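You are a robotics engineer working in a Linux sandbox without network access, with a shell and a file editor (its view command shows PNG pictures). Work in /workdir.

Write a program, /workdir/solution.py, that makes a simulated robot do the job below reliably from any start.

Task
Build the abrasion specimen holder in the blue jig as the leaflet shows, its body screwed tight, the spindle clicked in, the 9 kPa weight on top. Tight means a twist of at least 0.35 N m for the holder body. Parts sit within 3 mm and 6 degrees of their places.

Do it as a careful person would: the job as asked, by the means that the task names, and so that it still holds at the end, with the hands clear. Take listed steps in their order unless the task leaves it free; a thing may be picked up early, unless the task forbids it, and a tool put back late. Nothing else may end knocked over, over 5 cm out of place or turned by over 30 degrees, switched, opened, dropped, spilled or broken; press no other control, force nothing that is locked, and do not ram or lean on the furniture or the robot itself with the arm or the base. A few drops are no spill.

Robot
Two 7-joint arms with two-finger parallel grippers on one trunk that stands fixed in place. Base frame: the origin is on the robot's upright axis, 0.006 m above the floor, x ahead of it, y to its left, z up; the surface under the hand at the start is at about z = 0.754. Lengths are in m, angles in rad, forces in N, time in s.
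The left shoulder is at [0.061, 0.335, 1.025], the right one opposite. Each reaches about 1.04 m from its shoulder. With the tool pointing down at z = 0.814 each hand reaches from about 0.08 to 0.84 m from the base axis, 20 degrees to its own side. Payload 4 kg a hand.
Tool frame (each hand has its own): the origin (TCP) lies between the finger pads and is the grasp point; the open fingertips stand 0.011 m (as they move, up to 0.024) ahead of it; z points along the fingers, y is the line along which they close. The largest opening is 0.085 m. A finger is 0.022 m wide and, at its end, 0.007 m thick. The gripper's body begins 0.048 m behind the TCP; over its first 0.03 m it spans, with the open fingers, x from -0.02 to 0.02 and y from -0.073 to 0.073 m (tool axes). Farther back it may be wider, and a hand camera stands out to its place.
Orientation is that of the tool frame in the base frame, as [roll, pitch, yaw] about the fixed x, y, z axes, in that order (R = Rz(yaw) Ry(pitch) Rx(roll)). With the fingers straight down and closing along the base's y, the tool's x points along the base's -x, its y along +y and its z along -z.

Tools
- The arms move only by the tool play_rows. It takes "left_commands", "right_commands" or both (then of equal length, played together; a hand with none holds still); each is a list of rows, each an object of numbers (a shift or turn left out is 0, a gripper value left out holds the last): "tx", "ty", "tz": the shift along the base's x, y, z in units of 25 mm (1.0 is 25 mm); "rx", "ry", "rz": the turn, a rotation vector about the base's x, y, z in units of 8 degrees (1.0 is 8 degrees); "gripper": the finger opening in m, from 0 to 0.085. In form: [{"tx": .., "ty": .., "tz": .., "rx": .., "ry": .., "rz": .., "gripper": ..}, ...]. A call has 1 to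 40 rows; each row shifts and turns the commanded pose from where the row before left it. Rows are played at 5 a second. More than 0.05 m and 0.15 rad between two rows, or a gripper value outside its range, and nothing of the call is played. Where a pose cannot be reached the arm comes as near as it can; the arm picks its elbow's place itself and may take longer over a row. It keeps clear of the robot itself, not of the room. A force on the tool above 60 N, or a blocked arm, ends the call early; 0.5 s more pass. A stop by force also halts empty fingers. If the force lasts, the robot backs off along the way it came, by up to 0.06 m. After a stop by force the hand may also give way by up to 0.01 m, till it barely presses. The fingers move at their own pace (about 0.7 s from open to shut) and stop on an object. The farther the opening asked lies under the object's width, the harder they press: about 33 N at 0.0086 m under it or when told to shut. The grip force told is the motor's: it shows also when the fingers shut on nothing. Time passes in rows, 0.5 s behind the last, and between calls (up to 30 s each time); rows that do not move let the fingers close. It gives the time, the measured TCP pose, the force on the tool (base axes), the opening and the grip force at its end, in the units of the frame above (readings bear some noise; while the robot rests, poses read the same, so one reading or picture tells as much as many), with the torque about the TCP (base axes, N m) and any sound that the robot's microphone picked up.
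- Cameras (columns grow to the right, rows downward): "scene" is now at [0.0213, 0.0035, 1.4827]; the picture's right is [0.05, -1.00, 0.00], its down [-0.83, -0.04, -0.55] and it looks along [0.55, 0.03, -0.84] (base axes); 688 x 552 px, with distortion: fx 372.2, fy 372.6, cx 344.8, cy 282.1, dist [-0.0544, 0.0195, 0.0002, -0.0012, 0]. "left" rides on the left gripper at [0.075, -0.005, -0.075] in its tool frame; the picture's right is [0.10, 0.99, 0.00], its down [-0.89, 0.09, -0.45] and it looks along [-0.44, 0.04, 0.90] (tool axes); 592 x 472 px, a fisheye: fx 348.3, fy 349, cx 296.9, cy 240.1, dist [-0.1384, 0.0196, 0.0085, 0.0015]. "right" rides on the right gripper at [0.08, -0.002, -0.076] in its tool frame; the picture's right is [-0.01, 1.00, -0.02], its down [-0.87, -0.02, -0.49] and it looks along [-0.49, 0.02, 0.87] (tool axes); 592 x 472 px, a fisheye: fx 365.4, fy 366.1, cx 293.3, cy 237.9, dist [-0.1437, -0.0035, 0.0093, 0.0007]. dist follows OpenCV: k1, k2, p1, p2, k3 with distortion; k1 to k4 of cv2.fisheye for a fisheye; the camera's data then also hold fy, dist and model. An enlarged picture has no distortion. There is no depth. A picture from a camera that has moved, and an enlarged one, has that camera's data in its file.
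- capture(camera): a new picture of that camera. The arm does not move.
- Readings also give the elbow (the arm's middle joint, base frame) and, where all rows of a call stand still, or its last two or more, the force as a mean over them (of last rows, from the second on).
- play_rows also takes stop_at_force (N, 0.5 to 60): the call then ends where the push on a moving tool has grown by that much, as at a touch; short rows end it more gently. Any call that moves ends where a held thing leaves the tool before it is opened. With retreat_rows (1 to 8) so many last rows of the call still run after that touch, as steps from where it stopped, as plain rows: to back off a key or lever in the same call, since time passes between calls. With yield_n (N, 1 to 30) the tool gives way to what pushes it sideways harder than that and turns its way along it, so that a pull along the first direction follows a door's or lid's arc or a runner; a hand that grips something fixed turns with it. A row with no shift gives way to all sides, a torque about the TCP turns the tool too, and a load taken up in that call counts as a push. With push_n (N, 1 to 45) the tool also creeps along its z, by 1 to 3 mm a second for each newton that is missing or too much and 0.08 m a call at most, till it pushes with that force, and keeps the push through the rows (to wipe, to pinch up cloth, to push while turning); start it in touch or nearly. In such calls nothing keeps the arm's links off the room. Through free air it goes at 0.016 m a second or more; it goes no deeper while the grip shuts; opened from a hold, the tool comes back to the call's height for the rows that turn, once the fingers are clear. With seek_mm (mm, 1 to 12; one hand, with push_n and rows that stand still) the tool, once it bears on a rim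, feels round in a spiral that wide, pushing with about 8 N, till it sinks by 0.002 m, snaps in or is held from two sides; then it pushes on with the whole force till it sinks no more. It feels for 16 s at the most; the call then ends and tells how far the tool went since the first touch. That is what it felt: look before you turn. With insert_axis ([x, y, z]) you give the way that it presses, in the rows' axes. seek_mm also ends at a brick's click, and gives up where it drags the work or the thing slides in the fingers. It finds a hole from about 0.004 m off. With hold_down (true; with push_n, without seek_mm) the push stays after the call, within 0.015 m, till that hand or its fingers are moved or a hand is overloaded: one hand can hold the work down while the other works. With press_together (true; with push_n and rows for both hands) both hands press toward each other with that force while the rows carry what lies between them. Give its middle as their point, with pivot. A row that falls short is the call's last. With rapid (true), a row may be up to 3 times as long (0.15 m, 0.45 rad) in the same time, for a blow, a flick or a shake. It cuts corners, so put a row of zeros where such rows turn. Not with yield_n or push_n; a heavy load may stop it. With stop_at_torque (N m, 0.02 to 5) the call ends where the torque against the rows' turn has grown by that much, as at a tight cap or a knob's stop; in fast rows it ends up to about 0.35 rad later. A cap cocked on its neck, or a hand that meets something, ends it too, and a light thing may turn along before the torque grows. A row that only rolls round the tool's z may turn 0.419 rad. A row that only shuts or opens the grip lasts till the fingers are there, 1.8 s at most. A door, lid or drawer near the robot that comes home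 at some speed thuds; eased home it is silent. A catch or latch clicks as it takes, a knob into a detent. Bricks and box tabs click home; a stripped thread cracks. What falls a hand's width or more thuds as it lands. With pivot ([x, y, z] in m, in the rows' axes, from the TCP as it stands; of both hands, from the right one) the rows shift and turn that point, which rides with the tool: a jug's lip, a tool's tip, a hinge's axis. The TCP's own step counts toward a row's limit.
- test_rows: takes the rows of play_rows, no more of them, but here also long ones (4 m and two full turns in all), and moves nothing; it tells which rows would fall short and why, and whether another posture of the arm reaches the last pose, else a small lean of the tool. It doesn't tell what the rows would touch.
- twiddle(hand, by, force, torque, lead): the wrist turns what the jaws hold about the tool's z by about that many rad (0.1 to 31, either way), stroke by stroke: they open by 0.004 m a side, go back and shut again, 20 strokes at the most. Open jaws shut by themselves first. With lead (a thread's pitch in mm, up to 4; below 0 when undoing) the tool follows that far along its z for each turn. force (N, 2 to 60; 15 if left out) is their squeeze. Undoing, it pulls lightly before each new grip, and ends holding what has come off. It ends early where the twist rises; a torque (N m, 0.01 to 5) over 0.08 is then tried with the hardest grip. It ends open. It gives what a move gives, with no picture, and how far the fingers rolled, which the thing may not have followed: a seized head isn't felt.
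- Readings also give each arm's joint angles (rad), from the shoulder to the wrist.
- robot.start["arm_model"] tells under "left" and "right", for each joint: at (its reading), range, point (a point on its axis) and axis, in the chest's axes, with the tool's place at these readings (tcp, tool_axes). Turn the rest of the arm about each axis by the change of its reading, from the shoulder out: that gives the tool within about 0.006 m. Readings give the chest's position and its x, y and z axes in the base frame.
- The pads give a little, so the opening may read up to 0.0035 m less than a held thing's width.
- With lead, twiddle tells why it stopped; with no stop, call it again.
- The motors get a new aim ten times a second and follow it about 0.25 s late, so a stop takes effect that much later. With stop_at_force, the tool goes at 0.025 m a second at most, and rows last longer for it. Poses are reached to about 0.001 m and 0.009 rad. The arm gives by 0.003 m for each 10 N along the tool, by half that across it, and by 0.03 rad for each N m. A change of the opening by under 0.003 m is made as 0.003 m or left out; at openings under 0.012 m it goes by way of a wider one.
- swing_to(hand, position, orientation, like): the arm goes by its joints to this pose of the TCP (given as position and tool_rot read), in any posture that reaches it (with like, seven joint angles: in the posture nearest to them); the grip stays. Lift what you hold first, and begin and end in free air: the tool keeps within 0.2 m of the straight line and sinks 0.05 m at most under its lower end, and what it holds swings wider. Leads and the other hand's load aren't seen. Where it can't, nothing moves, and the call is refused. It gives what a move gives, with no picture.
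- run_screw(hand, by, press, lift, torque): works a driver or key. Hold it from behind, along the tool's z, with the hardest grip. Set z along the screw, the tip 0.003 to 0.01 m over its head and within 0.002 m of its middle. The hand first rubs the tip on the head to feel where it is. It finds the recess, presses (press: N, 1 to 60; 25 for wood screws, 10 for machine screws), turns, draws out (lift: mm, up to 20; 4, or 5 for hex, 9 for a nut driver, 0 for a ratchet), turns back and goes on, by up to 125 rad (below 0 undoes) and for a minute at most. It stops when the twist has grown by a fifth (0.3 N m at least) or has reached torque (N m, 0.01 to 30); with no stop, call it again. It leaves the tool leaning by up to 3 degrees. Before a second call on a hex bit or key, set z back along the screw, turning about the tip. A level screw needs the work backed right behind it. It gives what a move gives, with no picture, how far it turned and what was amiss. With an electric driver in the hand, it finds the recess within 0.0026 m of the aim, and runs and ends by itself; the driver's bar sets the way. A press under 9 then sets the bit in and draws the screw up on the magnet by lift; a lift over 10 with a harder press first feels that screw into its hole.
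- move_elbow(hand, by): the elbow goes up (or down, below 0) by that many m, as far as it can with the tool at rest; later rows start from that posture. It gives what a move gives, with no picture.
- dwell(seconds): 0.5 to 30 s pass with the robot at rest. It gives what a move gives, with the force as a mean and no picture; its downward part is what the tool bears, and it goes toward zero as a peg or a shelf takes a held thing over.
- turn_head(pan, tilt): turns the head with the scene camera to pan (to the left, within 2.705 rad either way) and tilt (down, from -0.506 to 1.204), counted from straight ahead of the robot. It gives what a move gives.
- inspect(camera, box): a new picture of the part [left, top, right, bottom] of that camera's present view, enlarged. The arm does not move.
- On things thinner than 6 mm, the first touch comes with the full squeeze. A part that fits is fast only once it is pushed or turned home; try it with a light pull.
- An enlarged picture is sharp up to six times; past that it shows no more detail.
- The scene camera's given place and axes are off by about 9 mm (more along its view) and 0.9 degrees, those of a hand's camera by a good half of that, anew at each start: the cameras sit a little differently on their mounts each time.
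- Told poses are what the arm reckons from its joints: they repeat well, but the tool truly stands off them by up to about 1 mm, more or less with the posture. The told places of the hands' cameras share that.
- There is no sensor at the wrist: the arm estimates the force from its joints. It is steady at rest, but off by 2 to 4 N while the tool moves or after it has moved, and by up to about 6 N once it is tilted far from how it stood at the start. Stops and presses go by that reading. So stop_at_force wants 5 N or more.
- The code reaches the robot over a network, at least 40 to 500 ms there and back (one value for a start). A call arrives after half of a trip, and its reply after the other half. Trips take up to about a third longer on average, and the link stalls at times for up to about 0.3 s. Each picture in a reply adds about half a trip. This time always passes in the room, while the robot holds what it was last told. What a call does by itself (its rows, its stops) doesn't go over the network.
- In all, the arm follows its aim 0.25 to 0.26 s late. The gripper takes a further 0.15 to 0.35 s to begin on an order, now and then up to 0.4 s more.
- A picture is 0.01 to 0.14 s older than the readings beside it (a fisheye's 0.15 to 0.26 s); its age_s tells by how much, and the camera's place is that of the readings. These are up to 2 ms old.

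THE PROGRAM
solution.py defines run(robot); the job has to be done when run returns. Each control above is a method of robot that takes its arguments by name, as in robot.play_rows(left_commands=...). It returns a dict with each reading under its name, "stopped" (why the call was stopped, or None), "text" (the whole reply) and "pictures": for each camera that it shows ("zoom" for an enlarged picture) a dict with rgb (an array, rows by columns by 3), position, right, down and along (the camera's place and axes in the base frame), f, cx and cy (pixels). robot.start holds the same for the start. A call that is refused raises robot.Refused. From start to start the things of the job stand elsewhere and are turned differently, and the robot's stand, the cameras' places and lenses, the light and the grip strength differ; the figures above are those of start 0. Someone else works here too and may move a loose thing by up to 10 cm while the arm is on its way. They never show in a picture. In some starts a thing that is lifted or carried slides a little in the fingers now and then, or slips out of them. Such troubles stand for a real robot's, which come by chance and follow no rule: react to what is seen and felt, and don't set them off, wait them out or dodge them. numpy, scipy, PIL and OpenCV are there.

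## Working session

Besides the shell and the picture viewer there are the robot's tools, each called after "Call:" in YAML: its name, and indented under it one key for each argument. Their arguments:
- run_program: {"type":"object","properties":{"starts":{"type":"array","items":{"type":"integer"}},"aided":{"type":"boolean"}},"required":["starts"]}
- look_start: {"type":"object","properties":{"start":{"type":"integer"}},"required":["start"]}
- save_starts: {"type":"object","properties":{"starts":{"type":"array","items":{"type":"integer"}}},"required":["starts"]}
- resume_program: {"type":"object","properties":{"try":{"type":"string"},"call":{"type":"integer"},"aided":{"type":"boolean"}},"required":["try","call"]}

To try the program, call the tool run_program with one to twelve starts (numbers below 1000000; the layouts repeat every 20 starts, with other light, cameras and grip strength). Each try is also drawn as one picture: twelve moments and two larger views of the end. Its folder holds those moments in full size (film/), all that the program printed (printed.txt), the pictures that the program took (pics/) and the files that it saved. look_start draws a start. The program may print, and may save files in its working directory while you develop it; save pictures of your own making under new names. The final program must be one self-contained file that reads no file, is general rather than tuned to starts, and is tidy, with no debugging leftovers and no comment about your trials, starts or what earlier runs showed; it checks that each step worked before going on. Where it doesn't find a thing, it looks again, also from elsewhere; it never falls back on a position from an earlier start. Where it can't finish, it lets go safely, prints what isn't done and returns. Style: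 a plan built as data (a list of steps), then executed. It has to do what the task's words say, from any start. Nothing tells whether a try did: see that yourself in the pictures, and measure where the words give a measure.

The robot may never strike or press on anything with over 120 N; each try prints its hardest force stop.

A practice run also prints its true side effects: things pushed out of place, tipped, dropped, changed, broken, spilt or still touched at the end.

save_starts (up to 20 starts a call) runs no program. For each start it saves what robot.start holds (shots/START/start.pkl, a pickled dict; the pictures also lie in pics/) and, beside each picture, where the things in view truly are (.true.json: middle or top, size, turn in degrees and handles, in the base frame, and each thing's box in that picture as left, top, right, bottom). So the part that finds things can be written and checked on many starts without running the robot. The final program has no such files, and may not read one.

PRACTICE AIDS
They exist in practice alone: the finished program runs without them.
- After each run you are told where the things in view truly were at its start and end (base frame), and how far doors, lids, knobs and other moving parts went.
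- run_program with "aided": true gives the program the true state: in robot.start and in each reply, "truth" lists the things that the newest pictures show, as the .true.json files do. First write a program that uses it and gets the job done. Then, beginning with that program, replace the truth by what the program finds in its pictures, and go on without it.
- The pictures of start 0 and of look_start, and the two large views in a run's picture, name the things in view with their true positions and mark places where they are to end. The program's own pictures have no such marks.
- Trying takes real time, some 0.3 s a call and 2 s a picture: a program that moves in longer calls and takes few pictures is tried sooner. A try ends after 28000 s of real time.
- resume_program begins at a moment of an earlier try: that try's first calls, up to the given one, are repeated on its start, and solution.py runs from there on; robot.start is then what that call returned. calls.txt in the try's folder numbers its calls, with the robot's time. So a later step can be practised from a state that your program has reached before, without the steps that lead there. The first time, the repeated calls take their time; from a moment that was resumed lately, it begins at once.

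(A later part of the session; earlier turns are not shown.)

```bash
cd /workdir && cat dev/a_geo.py dev/b_model.py dev/c_find.py
```

```text
import itertools
from contextlib import suppress
from dataclasses import dataclass, replace
from functools import cached_property, lru_cache
from typing import Callable

import cv2
import numpy as np
from scipy import ndimage
from scipy.spatial.transform import Rotation

MM = 0.001
UP = np.array([0.0, 0.0, 1.0])


class Setback(Exception):
    """Something did not go as intended; the step may be tried again."""


# ---------------------------------------------------------------- geometry

def wrap(angle, period=2 * np.pi):
    return (angle + period / 2) % period - period / 2


def turn(vector):
    return Rotation.from_rotvec(vector).as_matrix()


def turn_between(start, end):
    return Rotation.from_matrix(end @ start.T).as_rotvec()


def unit(vectors):
    return vectors / (np.linalg.norm(vectors, axis=-1, keepdims=True) + 1e-12)


def upright(axis):
    """The least turn that brings an axis upright."""
    return turn(unit(np.cross(axis, UP)) * np.arccos(np.clip(axis[2], -1, 1)))


def bearing(vector):
    return float(np.arctan2(vector[1], vector[0]))


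def level(angle):
    return np.array([np.cos(angle), np.sin(angle), 0.0])


def circle(count):
    return np.array([level(angle) for angle in np.arange(count) * 2 * np.pi / count])


def at_height(point, z):
    return np.array([point[0], point[1], z])


def apart(a, b):
    return float(np.hypot(a[0] - b[0], a[1] - b[1]))


def tool_axes(heading, lean=0.0):
    """Fingers down with the camera towards heading, then leaned about the closing line."""
    return turn(UP * heading) @ np.diag([1.0, -1.0, -1.0]) @ turn([0.0, lean, 0.0])


class View:
    """A picture and its camera; mount corrects the told place (three shifts, three turns), gains the colour cast."""

    def __init__(self, picture, mount=None, tool=None, gains=1.0):
        self.data = picture
        self.rgb = np.asarray(picture["rgb"])
        self.mount = np.zeros(6) if mount is None else mount
        self.tool = tool
        self.gains = gains
        self.edge_fields = {}
        self.masks = {}

    @cached_property
    def tones(self):
        return np.log(cv2.GaussianBlur((self.rgb * self.gains).astype(np.float32), (0, 0), 0.9) + 30)

    @cached_property
    def hues(self):
        """Per pixel: red over green, green over blue, and lightness."""
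        red, green, blue = np.moveaxis(cv2.blur(self.tones, (3, 3)), -1, 0)
        return np.dstack([red - green, green - blue, (red + green + blue) / 3])

    def mask(self, colour):
        """Where the hues lie within the colour's bounds; a colour with no bound on its lightness may be burnt out."""
        if colour not in self.masks:
            low, high = np.transpose(colour)
            self.masks[colour] = np.all((self.hues > low) & (self.hues < high), axis=-1)
            if high[2] == np.inf:
                self.masks[colour] |= np.sum(self.rgb > 245, axis=-1) > 1
        return self.masks[colour]

    @cached_property
    def grain(self):
        return max(2.0 * float(np.median(np.linalg.norm(np.gradient(self.tones, axis=0), axis=-1))), 0.008)

    def edge_field(self, blur):
        """Per pixel a complex number: its size tells how distinct an edge is, its angle twice the edge's normal."""
        if blur not in self.edge_fields:
            down, right = np.gradient(cv2.GaussianBlur(self.tones, (0, 0), blur * 0.8), axis=(0, 1))
            doubled = np.sum((right + 1j * down)**2, axis=-1)
            self.edge_fields[blur] = doubled / (abs(doubled) + (1.5 * self.grain)**2 / blur)
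        return self.edge_fields[blur]

    def camera(self):
        axes = np.array([self.data["right"], self.data["down"], self.data["along"]]).T
        return np.asarray(self.data["position"]) + axes @ self.mount[:3], axes @ turn(self.mount[3:])

    def project(self, points):
        eye, axes = self.camera()
        x, y, z = np.moveaxis((np.asarray(points) - eye) @ axes, -1, 0)
        k = self.data.get("dist")
        if self.data.get("model") == "fisheye":
            r = np.hypot(x, y) + 1e-12
            t = np.minimum(np.arctan2(r, z), 1.35)
            gain = t * (1 + k[0] * t**2 + k[1] * t**4 + k[2] * t**6 + k[3] * t**8) / r
            a, b = x * gain, y * gain
        else:
            a, b = x / np.maximum(z, 1e-3), y / np.maximum(z, 1e-3)
            if k is not None:
                r2 = a * a + b * b
                gain = 1 + k[0] * r2 + k[1] * r2**2 + k[4] * r2**3
                a, b = (a * gain + 2 * k[2] * a * b + k[3] * (r2 + 2 * a * a),
                        b * gain + k[2] * (r2 + 2 * b * b) + 2 * k[3] * a * b)
        return np.stack([self.data["f"] * a + self.data["cx"],
                         self.data.get("fy", self.data["f"]) * b + self.data["cy"]], axis=-1)

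    def rays(self, pixels):
        d = self.data
        lens = np.array([[d["f"], 0, d["cx"]], [0, d.get("fy", d["f"]), d["cy"]], [0, 0, 1]], float)
        pixels = np.asarray(pixels, float).reshape(-1, 1, 2)
        undo = cv2.fisheye.undistortPoints if d.get("model") == "fisheye" else cv2.undistortPoints
        flat = undo(pixels, lens, np.asarray(d.get("dist", np.zeros(4)), float)).reshape(-1, 2)
        return unit(np.c_[flat, np.ones(len(flat))] @ self.camera()[1].T)

    def on_plane(self, pixels, z):
        eye, rays = self.camera()[0], self.rays(pixels)
        return eye + rays * ((z - eye[2]) / np.minimum(rays[:, 2:], -1e-3))

    def pixels_per_metre(self, point):
        eye, axes = self.camera()
        return self.data["f"] / max((point - eye) @ axes[:, 2], 0.02)

    def holds(self, pixels, margin=0.0):
        size = np.array(self.rgb.shape[1::-1]) - 1
        return np.all((pixels >= margin) & (pixels <= size - margin), axis=-1)

    def pick(self, image, pixels):
        """The values of a picture-sized array at the pixels; zero outside it."""
        inside = self.holds(pixels)
        index = np.rint(pixels * inside[..., None]).astype(int)
        values = image[index[..., 1], index[..., 0]]
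        values[~inside] = 0
        return values

    def sample(self, image, points):
        return self.pick(image, self.project(points))


def plane_grid(centre, half, pitch):
    steps = np.arange(-round(half / pitch), round(half / pitch) + 1) * pitch
    x, y = np.meshgrid(steps, steps, indexing="ij")
    return np.stack([x, y, np.zeros_like(x)], axis=-1) + centre


def crossing(eyes, rays):
    """The point nearest to several rays, and its largest distance from them."""
    across = [np.eye(3) - np.outer(ray, ray) for ray in rays]
    point = np.linalg.lstsq(sum(across), sum(a @ e for a, e in zip(across, eyes)), rcond=None)[0]
    return point, max(np.linalg.norm(a @ (point - e)) for a, e in zip(across, eyes))


# ---------------------------------------------------------------- shapes (nominal sizes in mm)

@dataclass(frozen=True)
class Slab:
    """A round or many-sided layer of a part, with an optional bore and chamfers at its top."""
    outer: float
    low: float
    high: float
    inner: float = 0.0
    bevel: float = 0.0
    lead_in: float = 0.0
    sides: int = 0
    bore_sides: int = 0
    aspect: float = 1.0

    def spread(self, x, y, sides):
        if not sides:
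            return np.hypot(x, y)
        angles = np.arange(sides // 2) * 2 * np.pi / sides
        return np.max([abs(x * np.cos(a) + y / self.aspect * np.sin(a)) for a in angles], axis=0)

    def contains(self, points):
        x, y, z = np.moveaxis(points, -1, 0)
        depth = self.high - z
        inside = (z > self.low) & (depth > 0)
        inside &= self.spread(x, y, self.sides) < self.outer - 0.15 - np.maximum(self.bevel - depth, 0)
        if self.inner:
            inside &= self.spread(x, y, self.bore_sides) > self.inner + 0.15 + np.maximum(self.lead_in - depth, 0)
        return inside

    def loops(self):
        outer = {(self.outer, self.low), (self.outer, self.high - self.bevel), (self.outer - self.bevel, self.high)}
        inner = {(self.inner, self.high - self.lead_in), (self.inner + self.lead_in, self.high)}
        has_rim = self.inner and self.sides == self.bore_sides
        return ([(*loop, self.sides) for loop in sorted(outer)]
                + [(*loop, self.bore_sides) for loop in sorted(inner) if has_rim])

    def loop_points(self, radius, z, sides):
        if not sides:
            outward = circle(int(24 + 2 * radius))
            return radius * outward + z * UP, np.cross(UP, outward)
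        outward = np.repeat(circle(sides), 16, axis=0)
        along = np.cross(UP, outward)
        shares = np.tile(np.linspace(-0.9, 0.9, 16), sides)[:, None] * np.tan(np.pi / sides)
        return radius * (outward + shares * along) * [1, self.aspect, 1] + z * UP, along

    def edges(self, eye):
        """Points and directions along the rims, and along the flanks as they show from the eye."""
        edges = [self.loop_points(*loop) for loop in self.loops()]
        distance = np.hypot(eye[0], eye[1])
        if not self.sides and self.high - self.low > 5 and distance > 1.2 * self.outer:
            heights = np.arange(self.low + 1, self.high - self.bevel - 0.5, 1.5)[:, None] * UP
            for side in (-1, 1):
                flank = self.outer * level(bearing(eye) + side * np.arccos(self.outer / distance))
                edges.append((flank + heights, np.tile(UP, (len(heights), 1))))
        return edges


@dataclass(frozen=True)
class Shape:
    """A part's name, the bounds of its hues (see View.hues), the match that proves it, and its layers."""
    name: str
    colour: tuple
    proof: float
    slabs: tuple

    @property
    def height(self):
        return max(slab.high for slab in self.slabs)

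    @property
    def radius(self):
        return max(slab.outer / (np.cos(np.pi / slab.sides) if slab.sides else 1) for slab in self.slabs)

    @cached_property
    def rims(self):
        return np.vstack([slab.loop_points(slab.outer, z, slab.sides)[0]
                          for slab in self.slabs for z in (slab.low, slab.high)])


BLUE = ((-1.4, -0.04), (-1.0, 0.05), (3.5, 5.7))
RED = ((0.28, 1.4), (-0.5, 0.5), (3.55, 5.5))
YELLOW = ((-0.15, 0.28), (0.1, 1.0), (3.9, np.inf))
DEEP_YELLOW = ((-0.15, 0.28), (0.25, 1.0), (3.8, 5.7))
BRASS = ((0.0, 0.45), (0.28, 1.4), (3.8, np.inf))
BLACK = ((-0.15, 0.15), (-0.22, 0.2), (3.3, 4.7))
STEEL = ((-0.17, 0.15), (-0.2, 0.22), (4.3, np.inf))
CHROME = ((-0.2, 0.2), (-0.2, 0.22), (3.9, np.inf))

JIG = Shape("jig", BLUE, 0.5, (
    Slab(49.3, -9, 0, sides=4, aspect=0.898), Slab(33, 0, 6.3, inner=25.5, lead_in=2, sides=6, bore_sides=6)))
RING = Shape("clamp ring", STEEL, 0.55, (
    Slab(25, 0, 7, inner=19.7, sides=6), Slab(19.7, 0, 2.8, inner=14.1), Slab(22.7, 7, 17.4, inner=19.7, lead_in=1.5)))
CLOTH = Shape("cloth specimen", RED, 0.55, (Slab(19, 0, 1.5),))
FOAM = Shape("foam disc", YELLOW, 0.68, (Slab(19, 0, 3),))
INSERT = Shape("brass insert", BRASS, 0.6, (Slab(18.5, 0, 3.3), Slab(7, 3.3, 25.6, bevel=1.3)))
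BODY = Shape("holder body", BLACK, 0.52, (Slab(27.9, 0, 14.8), Slab(12.5, 14.8, 39, inner=4.3, lead_in=1.2)))
SPINDLE = Shape("spindle", CHROME, 0.5, (
    Slab(4, 0.7, 12.9), Slab(7.5, 12.9, 16.9, bevel=0.5), Slab(4, 16.9, 64.9), Slab(9, 64.9, 69, bevel=0.5),
    Slab(4, 69, 101, bevel=1.5)))
WEIGHT = Shape("9 kPa weight", STEEL, 0.56, (Slab(27.8, 0, 21, inner=4.5, lead_in=1.5),))
THICK_WEIGHT = Shape("12 kPa weight", STEEL, 0.56, (Slab(27.8, 0, 30, inner=4.5, lead_in=1.5),))


@dataclass(frozen=True, eq=False)
class Thing:
    """A shape at a place: the middle of its foot, its axes, and its scale in width and in height."""
    shape: Shape
    foot: np.ndarray
    axes: np.ndarray
    wide: float
    tall: float
    match: float = 0.0

    @property
    def scale(self):
        return MM * np.array([self.wide, self.wide, self.tall])

    @property
    def radius(self):
        return self.shape.radius * self.wide * MM

    @property
    def margin(self):
        return self.match - self.shape.proof

    @property
    def proven(self):
        return self.margin > 0

    @property
    def tilt(self):
        return float(np.arccos(np.clip(self.axes[2, 2], -1, 1)))

    @property
    def fallen(self):
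        return self.tilt > 1.0

    @property
    def yaw(self):
        return bearing(self.axes[:, 0])

    @property
    def middle(self):
        return self.on_axis(self.shape.height / 2)

    @property
    def top(self):
        return self.on_axis(self.shape.height)

    def on_axis(self, height):
        return self.to_base(UP * height)

    def to_base(self, points):
        return self.foot + (points * self.scale) @ self.axes.T

    def to_own(self, points):
        return (points - self.foot) @ self.axes / self.scale

    def contains(self, points):
        own = self.to_own(points)
        inside = (own[..., 2] < self.shape.height) & (abs(own[..., 0]) < self.shape.radius)
        own = own[inside]
        inside[inside] = np.any([slab.contains(own) for slab in self.shape.slabs], axis=0)
        return inside

    def changed(self, by):
        """Shifted (three numbers), turned (three) and rescaled (two)."""
        return replace(self, foot=self.foot + by[:3], axes=turn(by[3:6]) @ self.axes,
                       wide=self.wide + by[6], tall=self.tall + by[7])

    def shifted(self, by):
        return replace(self, foot=self.foot + by)

    def raised(self, by):
        return self.shifted(UP * by)

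    def turned(self, by, about):
        return replace(self, foot=about + turn(by) @ (self.foot - about), axes=turn(by) @ self.axes)

    def resting(self, z):
        return self.raised(z - self.hull()[:, 2].min())

    def righted(self):
        return self.turned(turn_between(np.eye(3), upright(self.axes[:, 2])), self.middle)

    def tipped(self, tilts):
        """The thing tipped about its middle by each of the tilts, to all sides."""
        reach = max(self.shape.radius, self.shape.height)
        return [self.turned(side * tilt, self.middle)
                for tilt in tilts for side in circle(int(4 + 0.4 * reach * min(tilt, 1.6)))]

    def hull(self):
        return self.to_base(self.shape.rims)

    def shows_colour(self, view, shifts=0.0):
        """Whether enough of the top faces of its layers has the shape's colour."""
        skin = [circle(5) * (2 * slab.outer + slab.inner) / 3 + UP * slab.high for slab in self.shape.slabs]
        return view.sample(view.mask(self.shape.colour), self.to_base(np.vstack(skin)) + shifts).mean(axis=-1) > 0.35

    def seen_edges(self, view, hiders=()):
        """Evenly spread edge points in sight (own frame), their pixels, and the directions across them there."""
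        eye = view.camera()[0]
        edges = [edge for slab in self.shape.slabs for edge in slab.edges(self.to_own(eye))]
        own, along = (np.vstack(column) for column in zip(*edges))
        points = self.to_base(own)
        pixels = view.project(points)
        seen = np.flatnonzero(view.holds(pixels, 4) & in_sight(view, points, (self, *hiders)))
        cells = np.rint(pixels[seen] / (1.5 * MM * view.pixels_per_metre(self.middle))) @ [1, 1j]
< truncated lines 388-446 >
...in leeway.T]
            moved += [View(view.data, view.mount + 0.01 * change).project(thing.to_base(own))
                      for change in np.diag(mount_leeway)]
            slope = np.zeros((len(own), len(state)))
            slope[:, :shared] = np.sum((np.array(moved) - pixels) * across, axis=-1).T / (0.01 * gain)
            slope[:, slack] = across * VIEW_SLACK
            slopes.append(slope)
            misses.append(offsets / gain)
            weights.append(distinct)
        slope, miss, distinct = np.vstack(slopes), np.concatenate(misses), np.concatenate(weights)
        step = np.zeros(len(state))
        for _ in range(4):
            weight = distinct / (1 + ((miss - slope @ step) / (0.35 * reach))**2) / max(reach, 0.5)**2
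            step = np.linalg.solve(slope.T * weight @ slope + np.eye(len(state)), slope.T @ (weight * miss) - state)
        state += step
        thing = guess.changed(leeway @ state[:own_count])
        mount[:] = first_mount + mount_leeway * state[own_count:shared]
        match = float(np.mean(distinct * np.exp(-((miss - slope @ step) / (0.8 * reach))**2)))
    return replace(thing, match=match)


def leeway(aside=0.0, up=0.0, tilt=0.0, yaw=0.0, wide=0.0, tall=0.0):
    return np.diag([aside * MM, aside * MM, up * MM, tilt, tilt, yaw, wide, tall])


def edge_evidence(view, pixels, across, blur):
    """How well edges show at these pixels in these directions, from 0 to 1; averaged over the last axis."""
    wanted = (across[..., 0] + 1j * across[..., 1])**2
    return np.mean((view.pick(view.edge_field(blur), pixels) * np.conj(wanted)).real, axis=-1)


def slide(guess, view, reach, hiders=(), yaws=(0.0,), pitch=0.8 * MM):
    """The guess, shifted level (and turned by one of the yaws) to where its colour and edges show best."""
    blur = max(1, round(0.5 * pitch * view.pixels_per_metre(guess.middle)))
    tries = [replace(guess, match=0.0)]
    for yaw in yaws:
        thing = replace(guess, axes=guess.axes @ turn(UP * yaw))
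        own, _, across = thing.seen_edges(view, hiders)
        shifts = plane_grid(np.zeros(3), reach, pitch).reshape(-1, 3)
        shifts = shifts[thing.shows_colour(view, shifts[:, None])]
        if len(own) < 10 or not len(shifts):
            continue
        for count in (25, 200):
            some = np.linspace(0, len(own) - 1, count).astype(int)
            scores = edge_evidence(view, view.project(thing.to_base(own[some]) + shifts[:, None]), across[some], blur)
            shifts = shifts[np.argsort(-scores)[:100]]
        tries.append(replace(thing, foot=thing.foot + shifts[0], match=float(scores.max())))
    return best(tries)


def hunt(guess, views, leeway, hiders=(), count=1500):
    """The guess, shifted and turned to where its edges show best, by ever closer trials round the best so far."""
    edges = [guess.seen_edges(view, hiders) for view in views]
    if min(len(own) for own, _, _ in edges) < 10:
        return replace(guess, match=0.0)
    leaders = np.zeros((30, 6))
    for spread, blur in ((1.0, 1.2), (0.5, 1.2), (0.3, 0.8), (0.15, 0.5), (0.07, 0.5)):
        trials = DICE.choice(leaders, count) + spread * DICE.normal(size=(count, 6)) @ leeway[:6, :6]
        scores = np.zeros(count)
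        for view, (own, _, across) in zip(views, edges):
            some = np.linspace(0, len(own) - 1, 90).astype(int)
            points = np.einsum("nij,kj->nki", turn(trials[:, 3:]), guess.to_base(own[some]) - guess.middle)
            scores += edge_evidence(view, view.project(guess.middle + trials[:, None, :3] + points), across[some],
                                    max(1, round(blur * MM * view.pixels_per_metre(guess.middle)))) / len(views)
        leaders = trials[np.argsort(-scores)[:30]]
    thing = guess.turned(leaders[0, 3:], guess.middle)
    return replace(thing, foot=thing.foot + leaders[0, :3], match=float(scores.max()))


def best(things):
    return max(things, key=lambda thing: thing.match)


# ---------------------------------------------------------------- finding things

WORK_CENTRE = np.array([0.52, 0.0, 0.0])
MOUNT_LEEWAY = np.array([4 * MM] * 3 + [0.008] * 3)


def blue_outlines(view):
    blue = view.mask(BLUE) & (view.hues[..., 0] + view.hues[..., 1] < -0.22)
    outlines = cv2.findContours(blue.astype(np.uint8), cv2.RETR_EXTERNAL, cv2.CHAIN_APPROX_NONE)[0]
    return [outline[:, 0] for outline in outlines if cv2.contourArea(outline) > 150]


def plate_of(view, outline, z):
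    """The jig that an outline at this height would be, and how unlike the jig's plate the outline is."""
    flat = view.on_plane(outline, z)[:, :2].astype(np.float32)
    centre, sides, angle = cv2.minAreaRect(flat)
    short, long = np.sort(sides) + 1e-6
    unlike = abs(np.log(long / 0.1)) + abs(np.log(short / 0.09)) + 2 * (1 - cv2.contourArea(flat) / (long * short))
    yaw = np.radians(angle) + (np.pi / 2 if sides[1] > sides[0] else 0)
    return Thing(JIG, at_height(centre, z), turn(UP * yaw), 1.0, 1.0), unlike


def spot_jig(views):
    """Rough places for the jig, likeliest first: blue patches that two views agree to be such a plate."""
    found = []
    for pair in itertools.combinations(views, 2):
        for outlines in itertools.product(*map(blue_outlines, pair)):
            rays = [unit(view.rays(outline).mean(axis=0)) for view, outline in zip(pair, outlines)]
            point, miss = crossing([view.camera()[0] for view in pair], rays)
            if miss < 0.035 and 0.45 < point[2] < 1.0:
                plates = sorted((plate_of(*seen, point[2]) for seen in zip(pair, outlines)), key=lambda p: p[1])
                found.append((plates[0][1] + plates[1][1] + 10 * miss, plates[0][0]))
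    return [jig for unlike, jig in sorted(found, key=lambda f: f[0]) if unlike < 2.0]


def jig_in(view, rough):
    """The jig as a single view shows it, near a rough place."""
    yaws = [quarter + off for quarter in (0, np.pi / 2) for off in (-0.1, 0, 0.1)]
    tries = [slide(replace(rough, wide=rough.wide * size), view, 0.035, yaws=yaws, pitch=2 * MM)
             for size in (0.88, 0.94, 1.0, 1.06, 1.12)]
    return fit(best(tries), [view], leeway(aside=3, yaw=0.05, wide=0.03), reaches=(4, 2.5, 1.6, 1.0, 0.7))


def jig_from(views, rough):
    """The jig at the place where the lines of sight of several views cross."""
    seen = [(view.camera()[0], jig_in(view, rough)) for view in views]
    seen = sorted((pair for pair in seen if pair[1].match > 0.4), key=lambda pair: -pair[1].match)
    if len(seen) < 2:
        return replace(rough, match=0.0)
    foot, _ = crossing([eye for eye, _ in seen], [unit(jig.foot - eye) for eye, jig in seen])
    eye, jig = seen[0]
    return replace(jig, foot=foot, wide=jig.wide * np.linalg.norm(foot - eye) / np.linalg.norm(jig.foot - eye))


def align(view, jig):
    """Correct a camera's mount so that it sees the jig where the jig is."""
    seen = jig_in(view, jig)
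    if seen.match > 0.35:
        view.mount[:3] += (jig.foot - seen.foot) @ view.camera()[1]
        fit(jig, [view], leeway(), reaches=(4, 2.5, 1.6, 1.0, 0.7), mount_leeway=2 * MOUNT_LEEWAY)


def white_balance(view, jig):
    """The gains that make the steel tabs on either side of the jig grey."""
    tabs = jig.to_base(np.array(list(itertools.product((-66, -60, -54, 54, 60, 66), (-8, 8), (-8,)))))
    steel = view.sample(view.rgb, tabs) + 1.0
    return np.clip(np.median(steel.mean(axis=1, keepdims=True) / steel, axis=0), 0.85, 1.18)


def candidates(pose, views, spots):
    """Where round the spots a thing in this pose might be, with how well it shows there."""
    found = []
    for spot in spots:
        guess = pose.shifted(at_height(spot - pose.middle, 0))
        view = min(views, key=lambda v: abs(v.project(guess.middle) / v.rgb.shape[1::-1] - 0.5).max())
        found.append(slide(guess, view, 0.05, pitch=1.5 * MM))
    return found


def fresh_detail(before, now):
    """The pixels that show something which an earlier picture from the same place did not."""
    change = now.tones - before.tones
    change = np.linalg.norm(change - cv2.GaussianBlur(change, (0, 0), 6), axis=-1)
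    fresh = (change > max(0.08, 5 * np.median(change))) & (abs(now.edge_field(1)) > 0.5)
    return ndimage.binary_dilation(cv2.blur(fresh.astype(np.float32), (3, 3)) > 0.5, iterations=3)


def distinct_ones(guesses):
    """The guesses, best first, without those that lie where a better one does."""
    guesses = sorted(guesses, key=lambda guess: -guess.match)[:200]
    return [guess for index, guess in enumerate(guesses)
            if all(apart(guess.middle, better.middle) > 0.012 for better in guesses[:index])]


def open_yaws(thing):
    """The turns about its own axis that are worth trying for a roughly known thing."""
    return np.arange(6) * np.pi / 18 if thing.shape.slabs[0].sides else (0.0,)


def recognise(guess, view, reach, hiders, sizes=0.015):
    """The guess, fitted to a single view at its own height."""
    room = leeway(aside=2, tilt=0.1 * (guess.tilt > 0.08), yaw=0.1, wide=sizes, tall=0.05 + sizes)
    return fit(slide(guess, view, reach, hiders, open_yaws(guess)), [view], room, hiders, reaches=(2.5, 1.6, 1.0, 0.7))


def triangulate(things, views):
    """The last of the things, moved to where the lines of sight to all of them cross; and by how much they miss."""
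    eyes = [view.camera()[0] for view in views]
    middle, miss = crossing(eyes, [unit(thing.middle - eye) for thing, eye in zip(things, eyes)])
    return things[-1].shifted(middle - things[-1].middle), miss


def locate(guess, views, hiders):
    """The thing near the guess, at whatever height and tilt two views from different places agree on."""
    seen = [best(slide(guess.raised(rise), view, 0.03, hiders, open_yaws(guess), 1.2 * MM)
                 for rise in np.linspace(-0.024, 0.024, 7)) for view in views]
    thing, miss = triangulate(seen, views)
    room = leeway(aside=3, up=3, tilt=0.06, yaw=0.1, wide=0.01, tall=0.04)
    found = fit(thing if miss < 6 * MM else guess, views, room, hiders)
    for size in (2.0, 1.0, 2.0, 0.5) if found.margin < 0.1 or found.tilt > 0.08 else ():
        starts = (guess, replace(found, wide=guess.wide, tall=guess.tall))
        found = best([found] + [fit(hunt(start, views, size * room, hiders), views, room, hiders,
                                    reaches=(1.6, 1.0, 0.7, 0.5, 0.4)) for start in starts])
    return found


# ---------------------------------------------------------------- what stands in the way

def bare_table(view, jig):
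    """The pixels that show nothing but the table top, whose hues are learnt round the jig."""
    around = np.vstack([jig.foot + radius * circle(48) for radius in (0.08, 0.11, 0.14)])
    table = np.median(view.sample(view.hues, around), axis=0)
    odd = np.any((view.hues < table - [0.07, 0.07, 0.6]) | (view.hues > table + [0.07, 0.12, 0.25]), axis=-1)
    light = view.tones.mean(axis=-1)
    detail = abs(light - cv2.GaussianBlur(light, (0, 0), 2.0))
    if not odd.all():
        odd |= detail > max(5 * np.median(detail[~odd]), 0.006)
    patches, _ = ndimage.label(ndimage.binary_dilation(odd, iterations=2), np.ones((3, 3)))
    things = (patches > 0) & (np.bincount(patches.ravel()) > 90)[patches]
    patches, _ = ndimage.label(~ndimage.binary_dilation(things, iterations=3))
    beside_jig = np.bincount(view.sample(patches, around), minlength=patches.max() + 1) > 8
    return ndimage.binary_dilation((patches > 0) & beside_jig[patches], iterations=3)


class Clutter:
    """A map of how high things may stand on the table: space through which bare table shows is free."""
    PITCH, HALF, TALLEST = 0.006, 0.72, 0.3
    TRUNK_FRONT, TRUNK_TOP = 0.17, 0.745     # of the plate that carries the arms

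    def __init__(self, views, jig, table):
        self.table = table
        self.cells = plane_grid(at_height(WORK_CENTRE, table), self.HALF, self.PITCH)
        masks = [bare_table(view, jig) for view in views]

        def hidden(points):
            return ~np.any([view.sample(mask, points) for view, mask in zip(views, masks)], axis=0)

        self.widened = {}
        self.bare = ~hidden(self.cells)
        self.top = self.footprint(self.cells[self.bare])
        standing = ndimage.binary_dilation(ndimage.binary_erosion(self.top, iterations=5) & ~self.bare, iterations=6)
        self.heights = np.where(standing & ~self.bare, table + 0.02, table)
        for z in table + np.arange(0.02, self.TALLEST, 0.01):
            standing[standing] = hidden(self.cells[standing] + UP * (z - table))
            self.heights[standing] = z + 0.01

    def index(self, points):
        steps = np.rint((points[..., :2] - self.cells[0, 0, :2]) / self.PITCH).astype(int)
        return tuple(np.moveaxis(np.clip(steps, 0, len(self.cells) - 1), -1, 0))

    def footprint(self, points):
        area = np.zeros(self.cells.shape[:2], np.uint8)
        if len(points):
            cv2.fillConvexPoly(area, cv2.convexHull(np.stack(self.index(points)[::-1], axis=-1).astype(np.int32)), 1)
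        return area > 0

    def account_for(self, things):
        """Put the true heights of known things in place of what their outlines alone suggest."""
        known = np.any([self.footprint(thing.hull()) for thing in things
                        if thing.hull()[:, 2].max() > self.table + 0.01], axis=0)
        near = ndimage.distance_transform_edt(~known) * self.PITCH < 0.033
        self.heights[near] = np.minimum(self.heights[near], self.table + 0.02)
        for thing in things:
            self.add(self.footprint(thing.hull()), thing.hull()[:, 2].max())
        self.add(self.cells[..., 0] < self.TRUNK_FRONT, self.TRUNK_TOP)

    def add(self, area, height):
        self.heights[area] = np.maximum(self.heights[area], height)
        self.widened = {}

    def remove(self, thing):
        area = self.footprint(thing.hull())
        self.heights[area] = np.minimum(self.heights[area], thing.hull()[:, 2].min() + 0.025)
        self.widened = {}

    def open_spots(self):
        """Points on the table that have much bare table round them."""
        room = ndimage.distance_transform_edt(self.bare)[::5, ::5] * self.PITCH
        return self.cells[::5, ::5][room > min(0.09, 0.8 * room.max())]

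    def depth(self, points, margin):
        """How deep points are in the clutter, when that is widened by the margin."""
        if margin not in self.widened:
            size = 2 * round(margin / self.PITCH) + 1
            self.widened[margin] = cv2.dilate(self.heights, cv2.getStructuringElement(cv2.MORPH_ELLIPSE, (size, size)))
        return self.widened[margin][self.index(points)] - points[..., 2]

    def openness(self, spot):
        """On what share of its sides a spot has bare table; small for a picture on the leaflet."""
        around = spot + circle(16)[:, None] * np.arange(0.02, 0.13, self.PITCH)[:, None]
        return self.bare[self.index(around)].any(axis=1).mean()
```

```bash
cd /workdir && sed -n 205,272p dev/b_model.py; cat dev/d_arm.py
```

```text
        own, along = (np.vstack(column) for column in zip(*edges))
        points = self.to_base(own)
        pixels = view.project(points)
        seen = np.flatnonzero(view.holds(pixels, 4) & in_sight(view, points, (self, *hiders)))
        cells = np.rint(pixels[seen] / (1.5 * MM * view.pixels_per_metre(self.middle))) @ [1, 1j]
        seen = seen[np.sort(np.unique(cells, return_index=True)[1])]
        across = unit(view.project(self.to_base(own + 0.1 * along)) - pixels)[:, ::-1] * [1, -1]
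        return own[seen], pixels[seen], across[seen]


SIGHT_STEPS = np.r_[np.arange(0.5, 10, 0.7), np.arange(10, 130, 2.5)] * MM


def in_sight(view, points, hiders):
    """Which points are hidden neither by the hiders nor by the fingers of the hand that looks."""
    sight = points[:, None] + unit(view.camera()[0] - points)[:, None] * SIGHT_STEPS[:, None]
    return ~np.any([body.contains(sight) for body in (*hiders, view.tool) if body], axis=(0, 2))


# ---------------------------------------------------------------- fitting shapes to pictures

VIEW_SLACK = 0.25       # mm by which a single view may be off
DICE = np.random.default_rng(0)


def nearest_edges(view, pixels, across, reach):
    """For each pixel, the offset across to the likeliest edge in the picture, and how distinct that is."""
    steps = np.arange(-np.ceil(reach) - 2, np.ceil(reach) + 3)
    beside = np.linspace(-3, 3, 5)[:, None] * (across[:, ::-1] * [-1, 1])[:, None, None]
    grid = (pixels[:, None, None] + steps[:, None, None] * across[:, None, None] + beside).astype(np.float32)
    strips = cv2.remap(view.tones, grid.reshape(len(pixels), -1, 2), None, cv2.INTER_LINEAR,
                       borderMode=cv2.BORDER_REPLICATE)
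    profile = strips.reshape(*grid.shape[:3], 3).mean(axis=2)
    slope = np.linalg.norm(profile[:, 2:] - profile[:, :-2], axis=-1) / 2
    before, here, after = slope[:, :-2], slope[:, 1:-1], slope[:, 2:]
    distinct = ((here >= before) & (here > after)) * here**2 / (here**2 + view.grain**2)
    best = np.arange(len(pixels)), np.argmax(distinct * here**0.25 * np.exp(-(steps[2:-2] / reach)**2), axis=1)
    bend = np.minimum(before[best] - 2 * here[best] + after[best], -1e-9)
    return steps[2:-2][best[1]] + np.clip(0.5 * (before[best] - after[best]) / bend, -1, 1), distinct[best]


def fit(guess, views, leeway, hiders=(), reaches=(2.5, 1.6, 1.0, 0.7, 0.5, 0.4), mount_leeway=np.zeros(6)):
    """Fit a thing to the edges in the views.

    The columns of leeway are the changes (see Thing.changed) that count as one standard deviation.
    With mount_leeway, the camera mount that the views share is corrected too, in place.
    """
    own_count = leeway.shape[1]
    shared = own_count + 6
    mount = views[0].mount
    first_mount = mount.copy()
    state = np.zeros(shared + 2 * len(views))
    thing, match = guess, 0.0
    for reach in reaches:
        slopes, misses, weights = [], [], []
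        for index, view in enumerate(views):
            own, pixels, across = thing.seen_edges(view, hiders)
            if len(own) < 10:
                return replace(guess, match=0.0)
            gain = view.pixels_per_metre(thing.middle) * MM
            slack = slice(shared + 2 * index, shared + 2 * index + 2)
            offsets, distinct = nearest_edges(view, pixels + state[slack] * VIEW_SLACK * gain, across,
                                              max(reach * gain, 1.5))
            moved = [view.project(thing.changed(0.01 * change).to_base(own)) for change in leeway.T]
            moved += [View(view.data, view.mount + 0.01 * change).project(thing.to_base(own))
                      for change in np.diag(mount_leeway)]
            slope = np.zeros((len(own), len(state)))
            slope[:, :shared] = np.sum((np.array(moved) - pixels) * across, axis=-1).T / (0.01 * gain)
# ---------------------------------------------------------------- the robot

OPEN = 0.085
ROLL_LIMIT = 2.65
GIVE = 0.0003       # of the arm along the tool, in m per N
ROW_FIELDS = ("tx", "ty", "tz", "rx", "ry", "rz")


def tip_lead(opening):
    """How far the fingertips stand ahead of the TCP; the fingers swing on 57 mm links."""
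    return np.sqrt(0.05715**2 - (opening / 2 - 0.0052)**2) - 0.0327


@lru_cache
def hand_hull(opening):
    """Points on the underside of the fingers, the palm, the wrist and the camera, in the tool's frame."""
    tip, half = tip_lead(opening), opening / 2
    outline = ((0.011, half + 0.007, tip), (0.014, half + 0.022, tip - 0.035), (0.02, half + 0.03, tip - 0.055),
               (0.02, 0.07, -0.052), (0.02, 0.03, -0.048))
    fingers = [(across * x, side * y, z) for x, y, z in outline for across in (-1, 0, 1) for side in (-1, 1)]
    wrist = np.vstack([0.05 * circle(16) - [0, 0, back] for back in (0.085, 0.15, 0.22, 0.3)])
    camera = plane_grid(np.array([0.08, 0, -0.055]), 0.026, 0.013).reshape(-1, 3)
    return np.vstack([fingers, wrist, camera])


@dataclass(frozen=True, eq=False)
class Tool:
    """A hand at a pose."""
    position: np.ndarray
    axes: np.ndarray
    opening: float = OPEN

    def to_base(self, points):
        return self.position + points @ self.axes.T

    def to_own(self, points):
        return (points - self.position) @ self.axes

    def hull(self):
        return self.to_base(hand_hull(round(self.opening, 3)))

    @property
    def lowest(self):
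        return self.hull()[:, 2].min()

    def contains(self, points):
        x, y, z = np.moveaxis(self.to_own(points), -1, 0)
        outside, behind = abs(y) - self.opening / 2, tip_lead(self.opening) - z
        return (abs(x) < 0.012) & (behind > -0.0005) & (outside > -0.0003) & (outside < 0.013)

    def strikes(self, points):
        """Whether any of the points lies within the fingers, the palm, the wrist or the camera."""
        x, y, z = self.to_own(points).T
        outside, behind = abs(y) - self.opening / 2, np.minimum(tip_lead(self.opening) - z, 0.06)
        beside_gap = (outside > -0.008) | (z < -0.045)
        fingers = (behind > 0) & (abs(x) < 0.012 + 0.17 * behind) & beside_gap & (outside < 0.008 + 0.45 * behind)
        wrist = (z < -0.075) & (np.hypot(x, y) < np.where(z < -0.14, 0.06, 0.043))
        camera = (z < -0.05) & (abs(x - 0.07) < 0.04) & (abs(y) < 0.03)
        return bool(np.any(fingers | wrist | camera))

    def carrying(self, held):
        """A thing given in the tool's frame, in the base frame."""
        return replace(held, foot=self.to_base(held.foot), axes=self.axes @ held.axes)

    def holding(self, thing):
        """A thing given in the base frame, in the tool's frame."""
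        return replace(thing, foot=self.to_own(thing.foot), axes=self.axes.T @ thing.axes)

    def putting(self, held, foot, axes):
        """The pose in which the held thing has this foot and these axes."""
        axes = axes @ held.axes.T
        return replace(self, position=foot - axes @ held.foot, axes=axes)

    def is_near(self, other, distance, angle):
        return (np.linalg.norm(self.position - other.position) < distance
                and np.linalg.norm(turn_between(self.axes, other.axes)) < angle)

    def shifted(self, by):
        return replace(self, position=self.position + by)

    def raised(self, by):
        return self.shifted(UP * by)

    def over(self, thing, gap):
        """The pose, raised or lowered till the whole hand is this far over the thing's top."""
        return self.raised(thing.hull()[:, 2].max() + gap - self.lowest)

    def at_least(self, z):
        return self.raised(max(z - self.position[2], 0))


class Link:
    """The robot, with its newest readings and the sounds that it has heard."""

    def __init__(self, robot):
        self.robot = robot
        self.state = dict(robot.start)
        self.sounds = []

    def call(self, name, **arguments):
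        try:
            reply = getattr(self.robot, name)(**arguments)
        except self.robot.Refused as refusal:
            raise Setback(f"{name} was refused: {refusal}") from None
        self.state.update(reply)
        self.sounds += [line for line in reply["text"].splitlines() if line.startswith("heard")]
        return reply


class Camera:
    tool = None

    def __init__(self, link, name):
        self.link, self.name = link, name
        self.mount = np.zeros(6)
        self.zoom_gains = 1.0
        self.wide = View(link.state["pictures"][name], self.mount, self.tool)

    def look(self):
        reply = self.link.call("capture", camera=self.name)
        self.wide = View(reply["pictures"][self.name], self.mount, self.tool)
        return self.wide

    def outlook(self):
        """A view with the geometry that a picture would have now."""
        return self.wide

    def enlarge(self, points):
        pixels = self.outlook().project(points.reshape(-1, 3))
        low, high = np.maximum(pixels.min(axis=0), 0), np.minimum(pixels.max(axis=0), self.wide.rgb.shape[1::-1])
        if min(high - low) < 10:
            return self.look()
        reply = self.link.call("inspect", camera=self.name, box=[int(v) for v in (*low, *high)])
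        return View(reply["pictures"]["zoom"], self.mount, self.tool, self.zoom_gains)

    def look_at(self, thing, margin):
        return self.enlarge(thing.hull()[:, None] + margin * circle(8))


class Arm(Camera):
    """An arm with its hand and its camera; held is what it holds, in the tool's frame."""

    def __init__(self, link, name):
        super().__init__(link, name)
        model = link.state["arm_model"][name]
        joints = np.array(model["point"])
        self.shoulder = link.state["chest position"] + joints[1] @ np.array(link.state["chest axes"])
        self.side = np.sign(self.shoulder[1])
        self.length = np.linalg.norm(joints[3] - joints[1]) + np.linalg.norm(joints[5] - joints[3])
        self.hand_length = np.linalg.norm(model["tcp"] - joints[5])
        self.roll_sign = -np.sign(np.dot(model["axis"][6], model["tool_axes"][2]))
        self.aim = self.tool
        self.held = None
        self.balked = []    # poses that it did not get to

    def read(self, name):
        return self.link.state[f"{self.name}_{name}"]

    @property
    def tool(self):
        axes = Rotation.from_euler("xyz", self.read("tool_rot")).as_matrix()
        return Tool(np.array(self.read("position")), axes, self.read("grip_width"))

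    @property
    def load(self):
        return self.tool.carrying(self.held)

    @property
    def twisted(self):
        """Whether the upper arm leans back, or it or the forearm has wandered far round its own axis."""
        joints = self.read("joint angles")
        return joints[1] < -0.2 or max(abs(joints[2]), abs(joints[4])) > 1.3

    def is_at(self, goal):
        return self.tool.is_near(goal, 8 * MM, 0.1)

    def outlook(self):
        wide, tool = self.wide, self.tool
        place = {name: tool.axes @ wide.tool.axes.T @ wide.data[name] for name in ("right", "down", "along")}
        place["position"] = tool.to_base(wide.tool.to_own(wide.data["position"]))
        return View({**wide.data, **place}, self.mount, tool)

    def wrist(self, tool):
        return tool.position - self.hand_length * tool.axes[:, 2] - self.shoulder

    def roll(self, tool):
        """The last joint's angle for this pose, with the elbow up."""
        return wrap(bearing(upright(-tool.axes[:, 2]) @ tool.axes[:, 0]) - bearing(self.wrist(tool)))

    def spare_reach(self, tool):
        """How far the wrist is from where the arm would be stretched out or folded up."""
        distance = np.linalg.norm(self.wrist(tool))
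        return min(self.length - 0.012 - distance, distance - 0.27)

    def within_reach(self, tool):
        """The pose, drawn in or pushed out level as far as the arm needs."""
        wrist = self.wrist(tool)
        spans = np.sqrt(np.maximum(np.array([0.27, self.length - 0.012])**2 - wrist[2]**2, 0))
        span = np.hypot(*wrist[:2])
        return tool.shifted(level(bearing(wrist)) * (np.clip(span, *spans) - span))

    def play(self, steps, grip=None, **options):
        """Play steps (a shift in m and a turn in rad each); returns why they were stopped, if they were."""
        rows = [dict(zip(ROW_FIELDS, np.r_[step[:3] / 0.025, np.degrees(step[3:]) / 8].tolist())) for step in steps]
        if grip is not None:
            rows[0]["gripper"] = float(np.clip(grip, 0, OPEN))
        for first in range(0, len(rows), 40):
            reply = self.link.call("play_rows", **{f"{self.name}_commands": rows[first:first + 40]}, **options)
            if reply["stopped"]:
                return reply["stopped"]
        return None

    def rest(self, rows, **options):
        return self.play([np.zeros(6)] * rows, **options)

    def grip(self, opening):
        self.rest(2, grip=opening)

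    def spin(self, angle, pace, **options):
        """Turn about the upright; returns whether that was stopped, and how far the hand turned."""
        count = max(int(np.ceil(abs(angle) / pace)), 1)
        before = bearing(self.tool.axes[:, 0])
        stopped = self.play([np.r_[0, 0, 0, 0, 0, angle / count]] * count, **options)
        return bool(stopped), angle / 2 + wrap(bearing(self.tool.axes[:, 0]) - before - angle / 2)

    def ease_off(self):
        """Take back the downward push that the arm's give has stored."""
        self.play([np.r_[UP * max(self.read("contact_force")[2], 0) * GIVE, 0, 0, 0], np.zeros(6)])

    def swing(self, goal):
        """Go to the goal by the joints, ending in the plain posture with the elbow up."""
        plain = [-bearing(self.wrist(goal)), 0.2, 0.0, 1.5, 0.0, 1.6, float(self.roll_sign * self.roll(goal))]
        self.link.call("swing_to", hand=self.name, position=goal.position.tolist(), like=plain,
                       orientation=Rotation.from_matrix(goal.axes).as_euler("xyz").tolist())

    def path(self, start, goal, pace):
        """Poses on the straight way, turning the way round that keeps the last joint within its range."""
        roll = 0.0 if self.twisted else self.roll_sign * self.read("joint angles")[6]
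        roll += wrap(self.roll(start) - roll)
        swing = self.roll(goal) - roll + wrap(bearing(self.wrist(goal)) - bearing(self.wrist(start)))
        tip = turn_between(start.axes @ turn(-UP * swing), goal.axes)
        way = goal.position - start.position
        count = int(np.ceil(max(np.linalg.norm(way) / pace, (abs(swing) + np.linalg.norm(tip)) / 0.145, 1)))
        return [Tool(start.position + way * share, turn(tip * share) @ start.axes @ turn(-UP * swing * share),
                     max(start.opening, goal.opening))
                for share in np.cumsum([0, 0.5] + [1] * (count - 1) + [0.5]) / count]

    def go(self, goal, pace=0.04, **options):
        """Move straight towards the goal, by pace a row; returns why that was stopped, if it was."""
        poses = self.path(self.aim if self.tool.is_near(self.aim, 2 * MM, 0.015) else self.tool, goal, pace)
        self.aim = goal
        return self.play([np.r_[b.position - a.position, turn_between(a.axes, b.axes)]
                          for a, b in zip(poses, poses[1:] + poses[-1:])], **options)

    def move(self, goal, pace=0.04, **options):
        """Move straight to the goal and make sure of having got there."""
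        stopped = self.go(goal, pace, **options)
        if stopped or not self.is_at(goal):
            self.balked.append(goal)
            raise Setback(stopped or "the hand did not get to its place")

    def approach(self, goal, **options):
        """Move to the goal slowly, giving up at a touch."""
        self.move(goal, pace=0.005, stop_at_force=10, **options)

    def settle(self, goal, point=np.zeros(3)):
        """Work off the joints' dead band until a point of the tool (own frame) is where the goal has it."""
        for within in np.linspace(0.4, 0.8, 8) * MM:
            tool = self.tool
            miss = goal.to_base(point) - tool.to_base(point)
            twist = turn_between(tool.axes, goal.axes)
            twist *= abs(twist) > 0.01
            if np.linalg.norm(miss) < within and not twist.any():
                return
            if not self.is_at(goal):
                raise Setback("the hand did not get to its place")
            self.play([0.6 * np.r_[miss, twist], np.zeros(6)])
```

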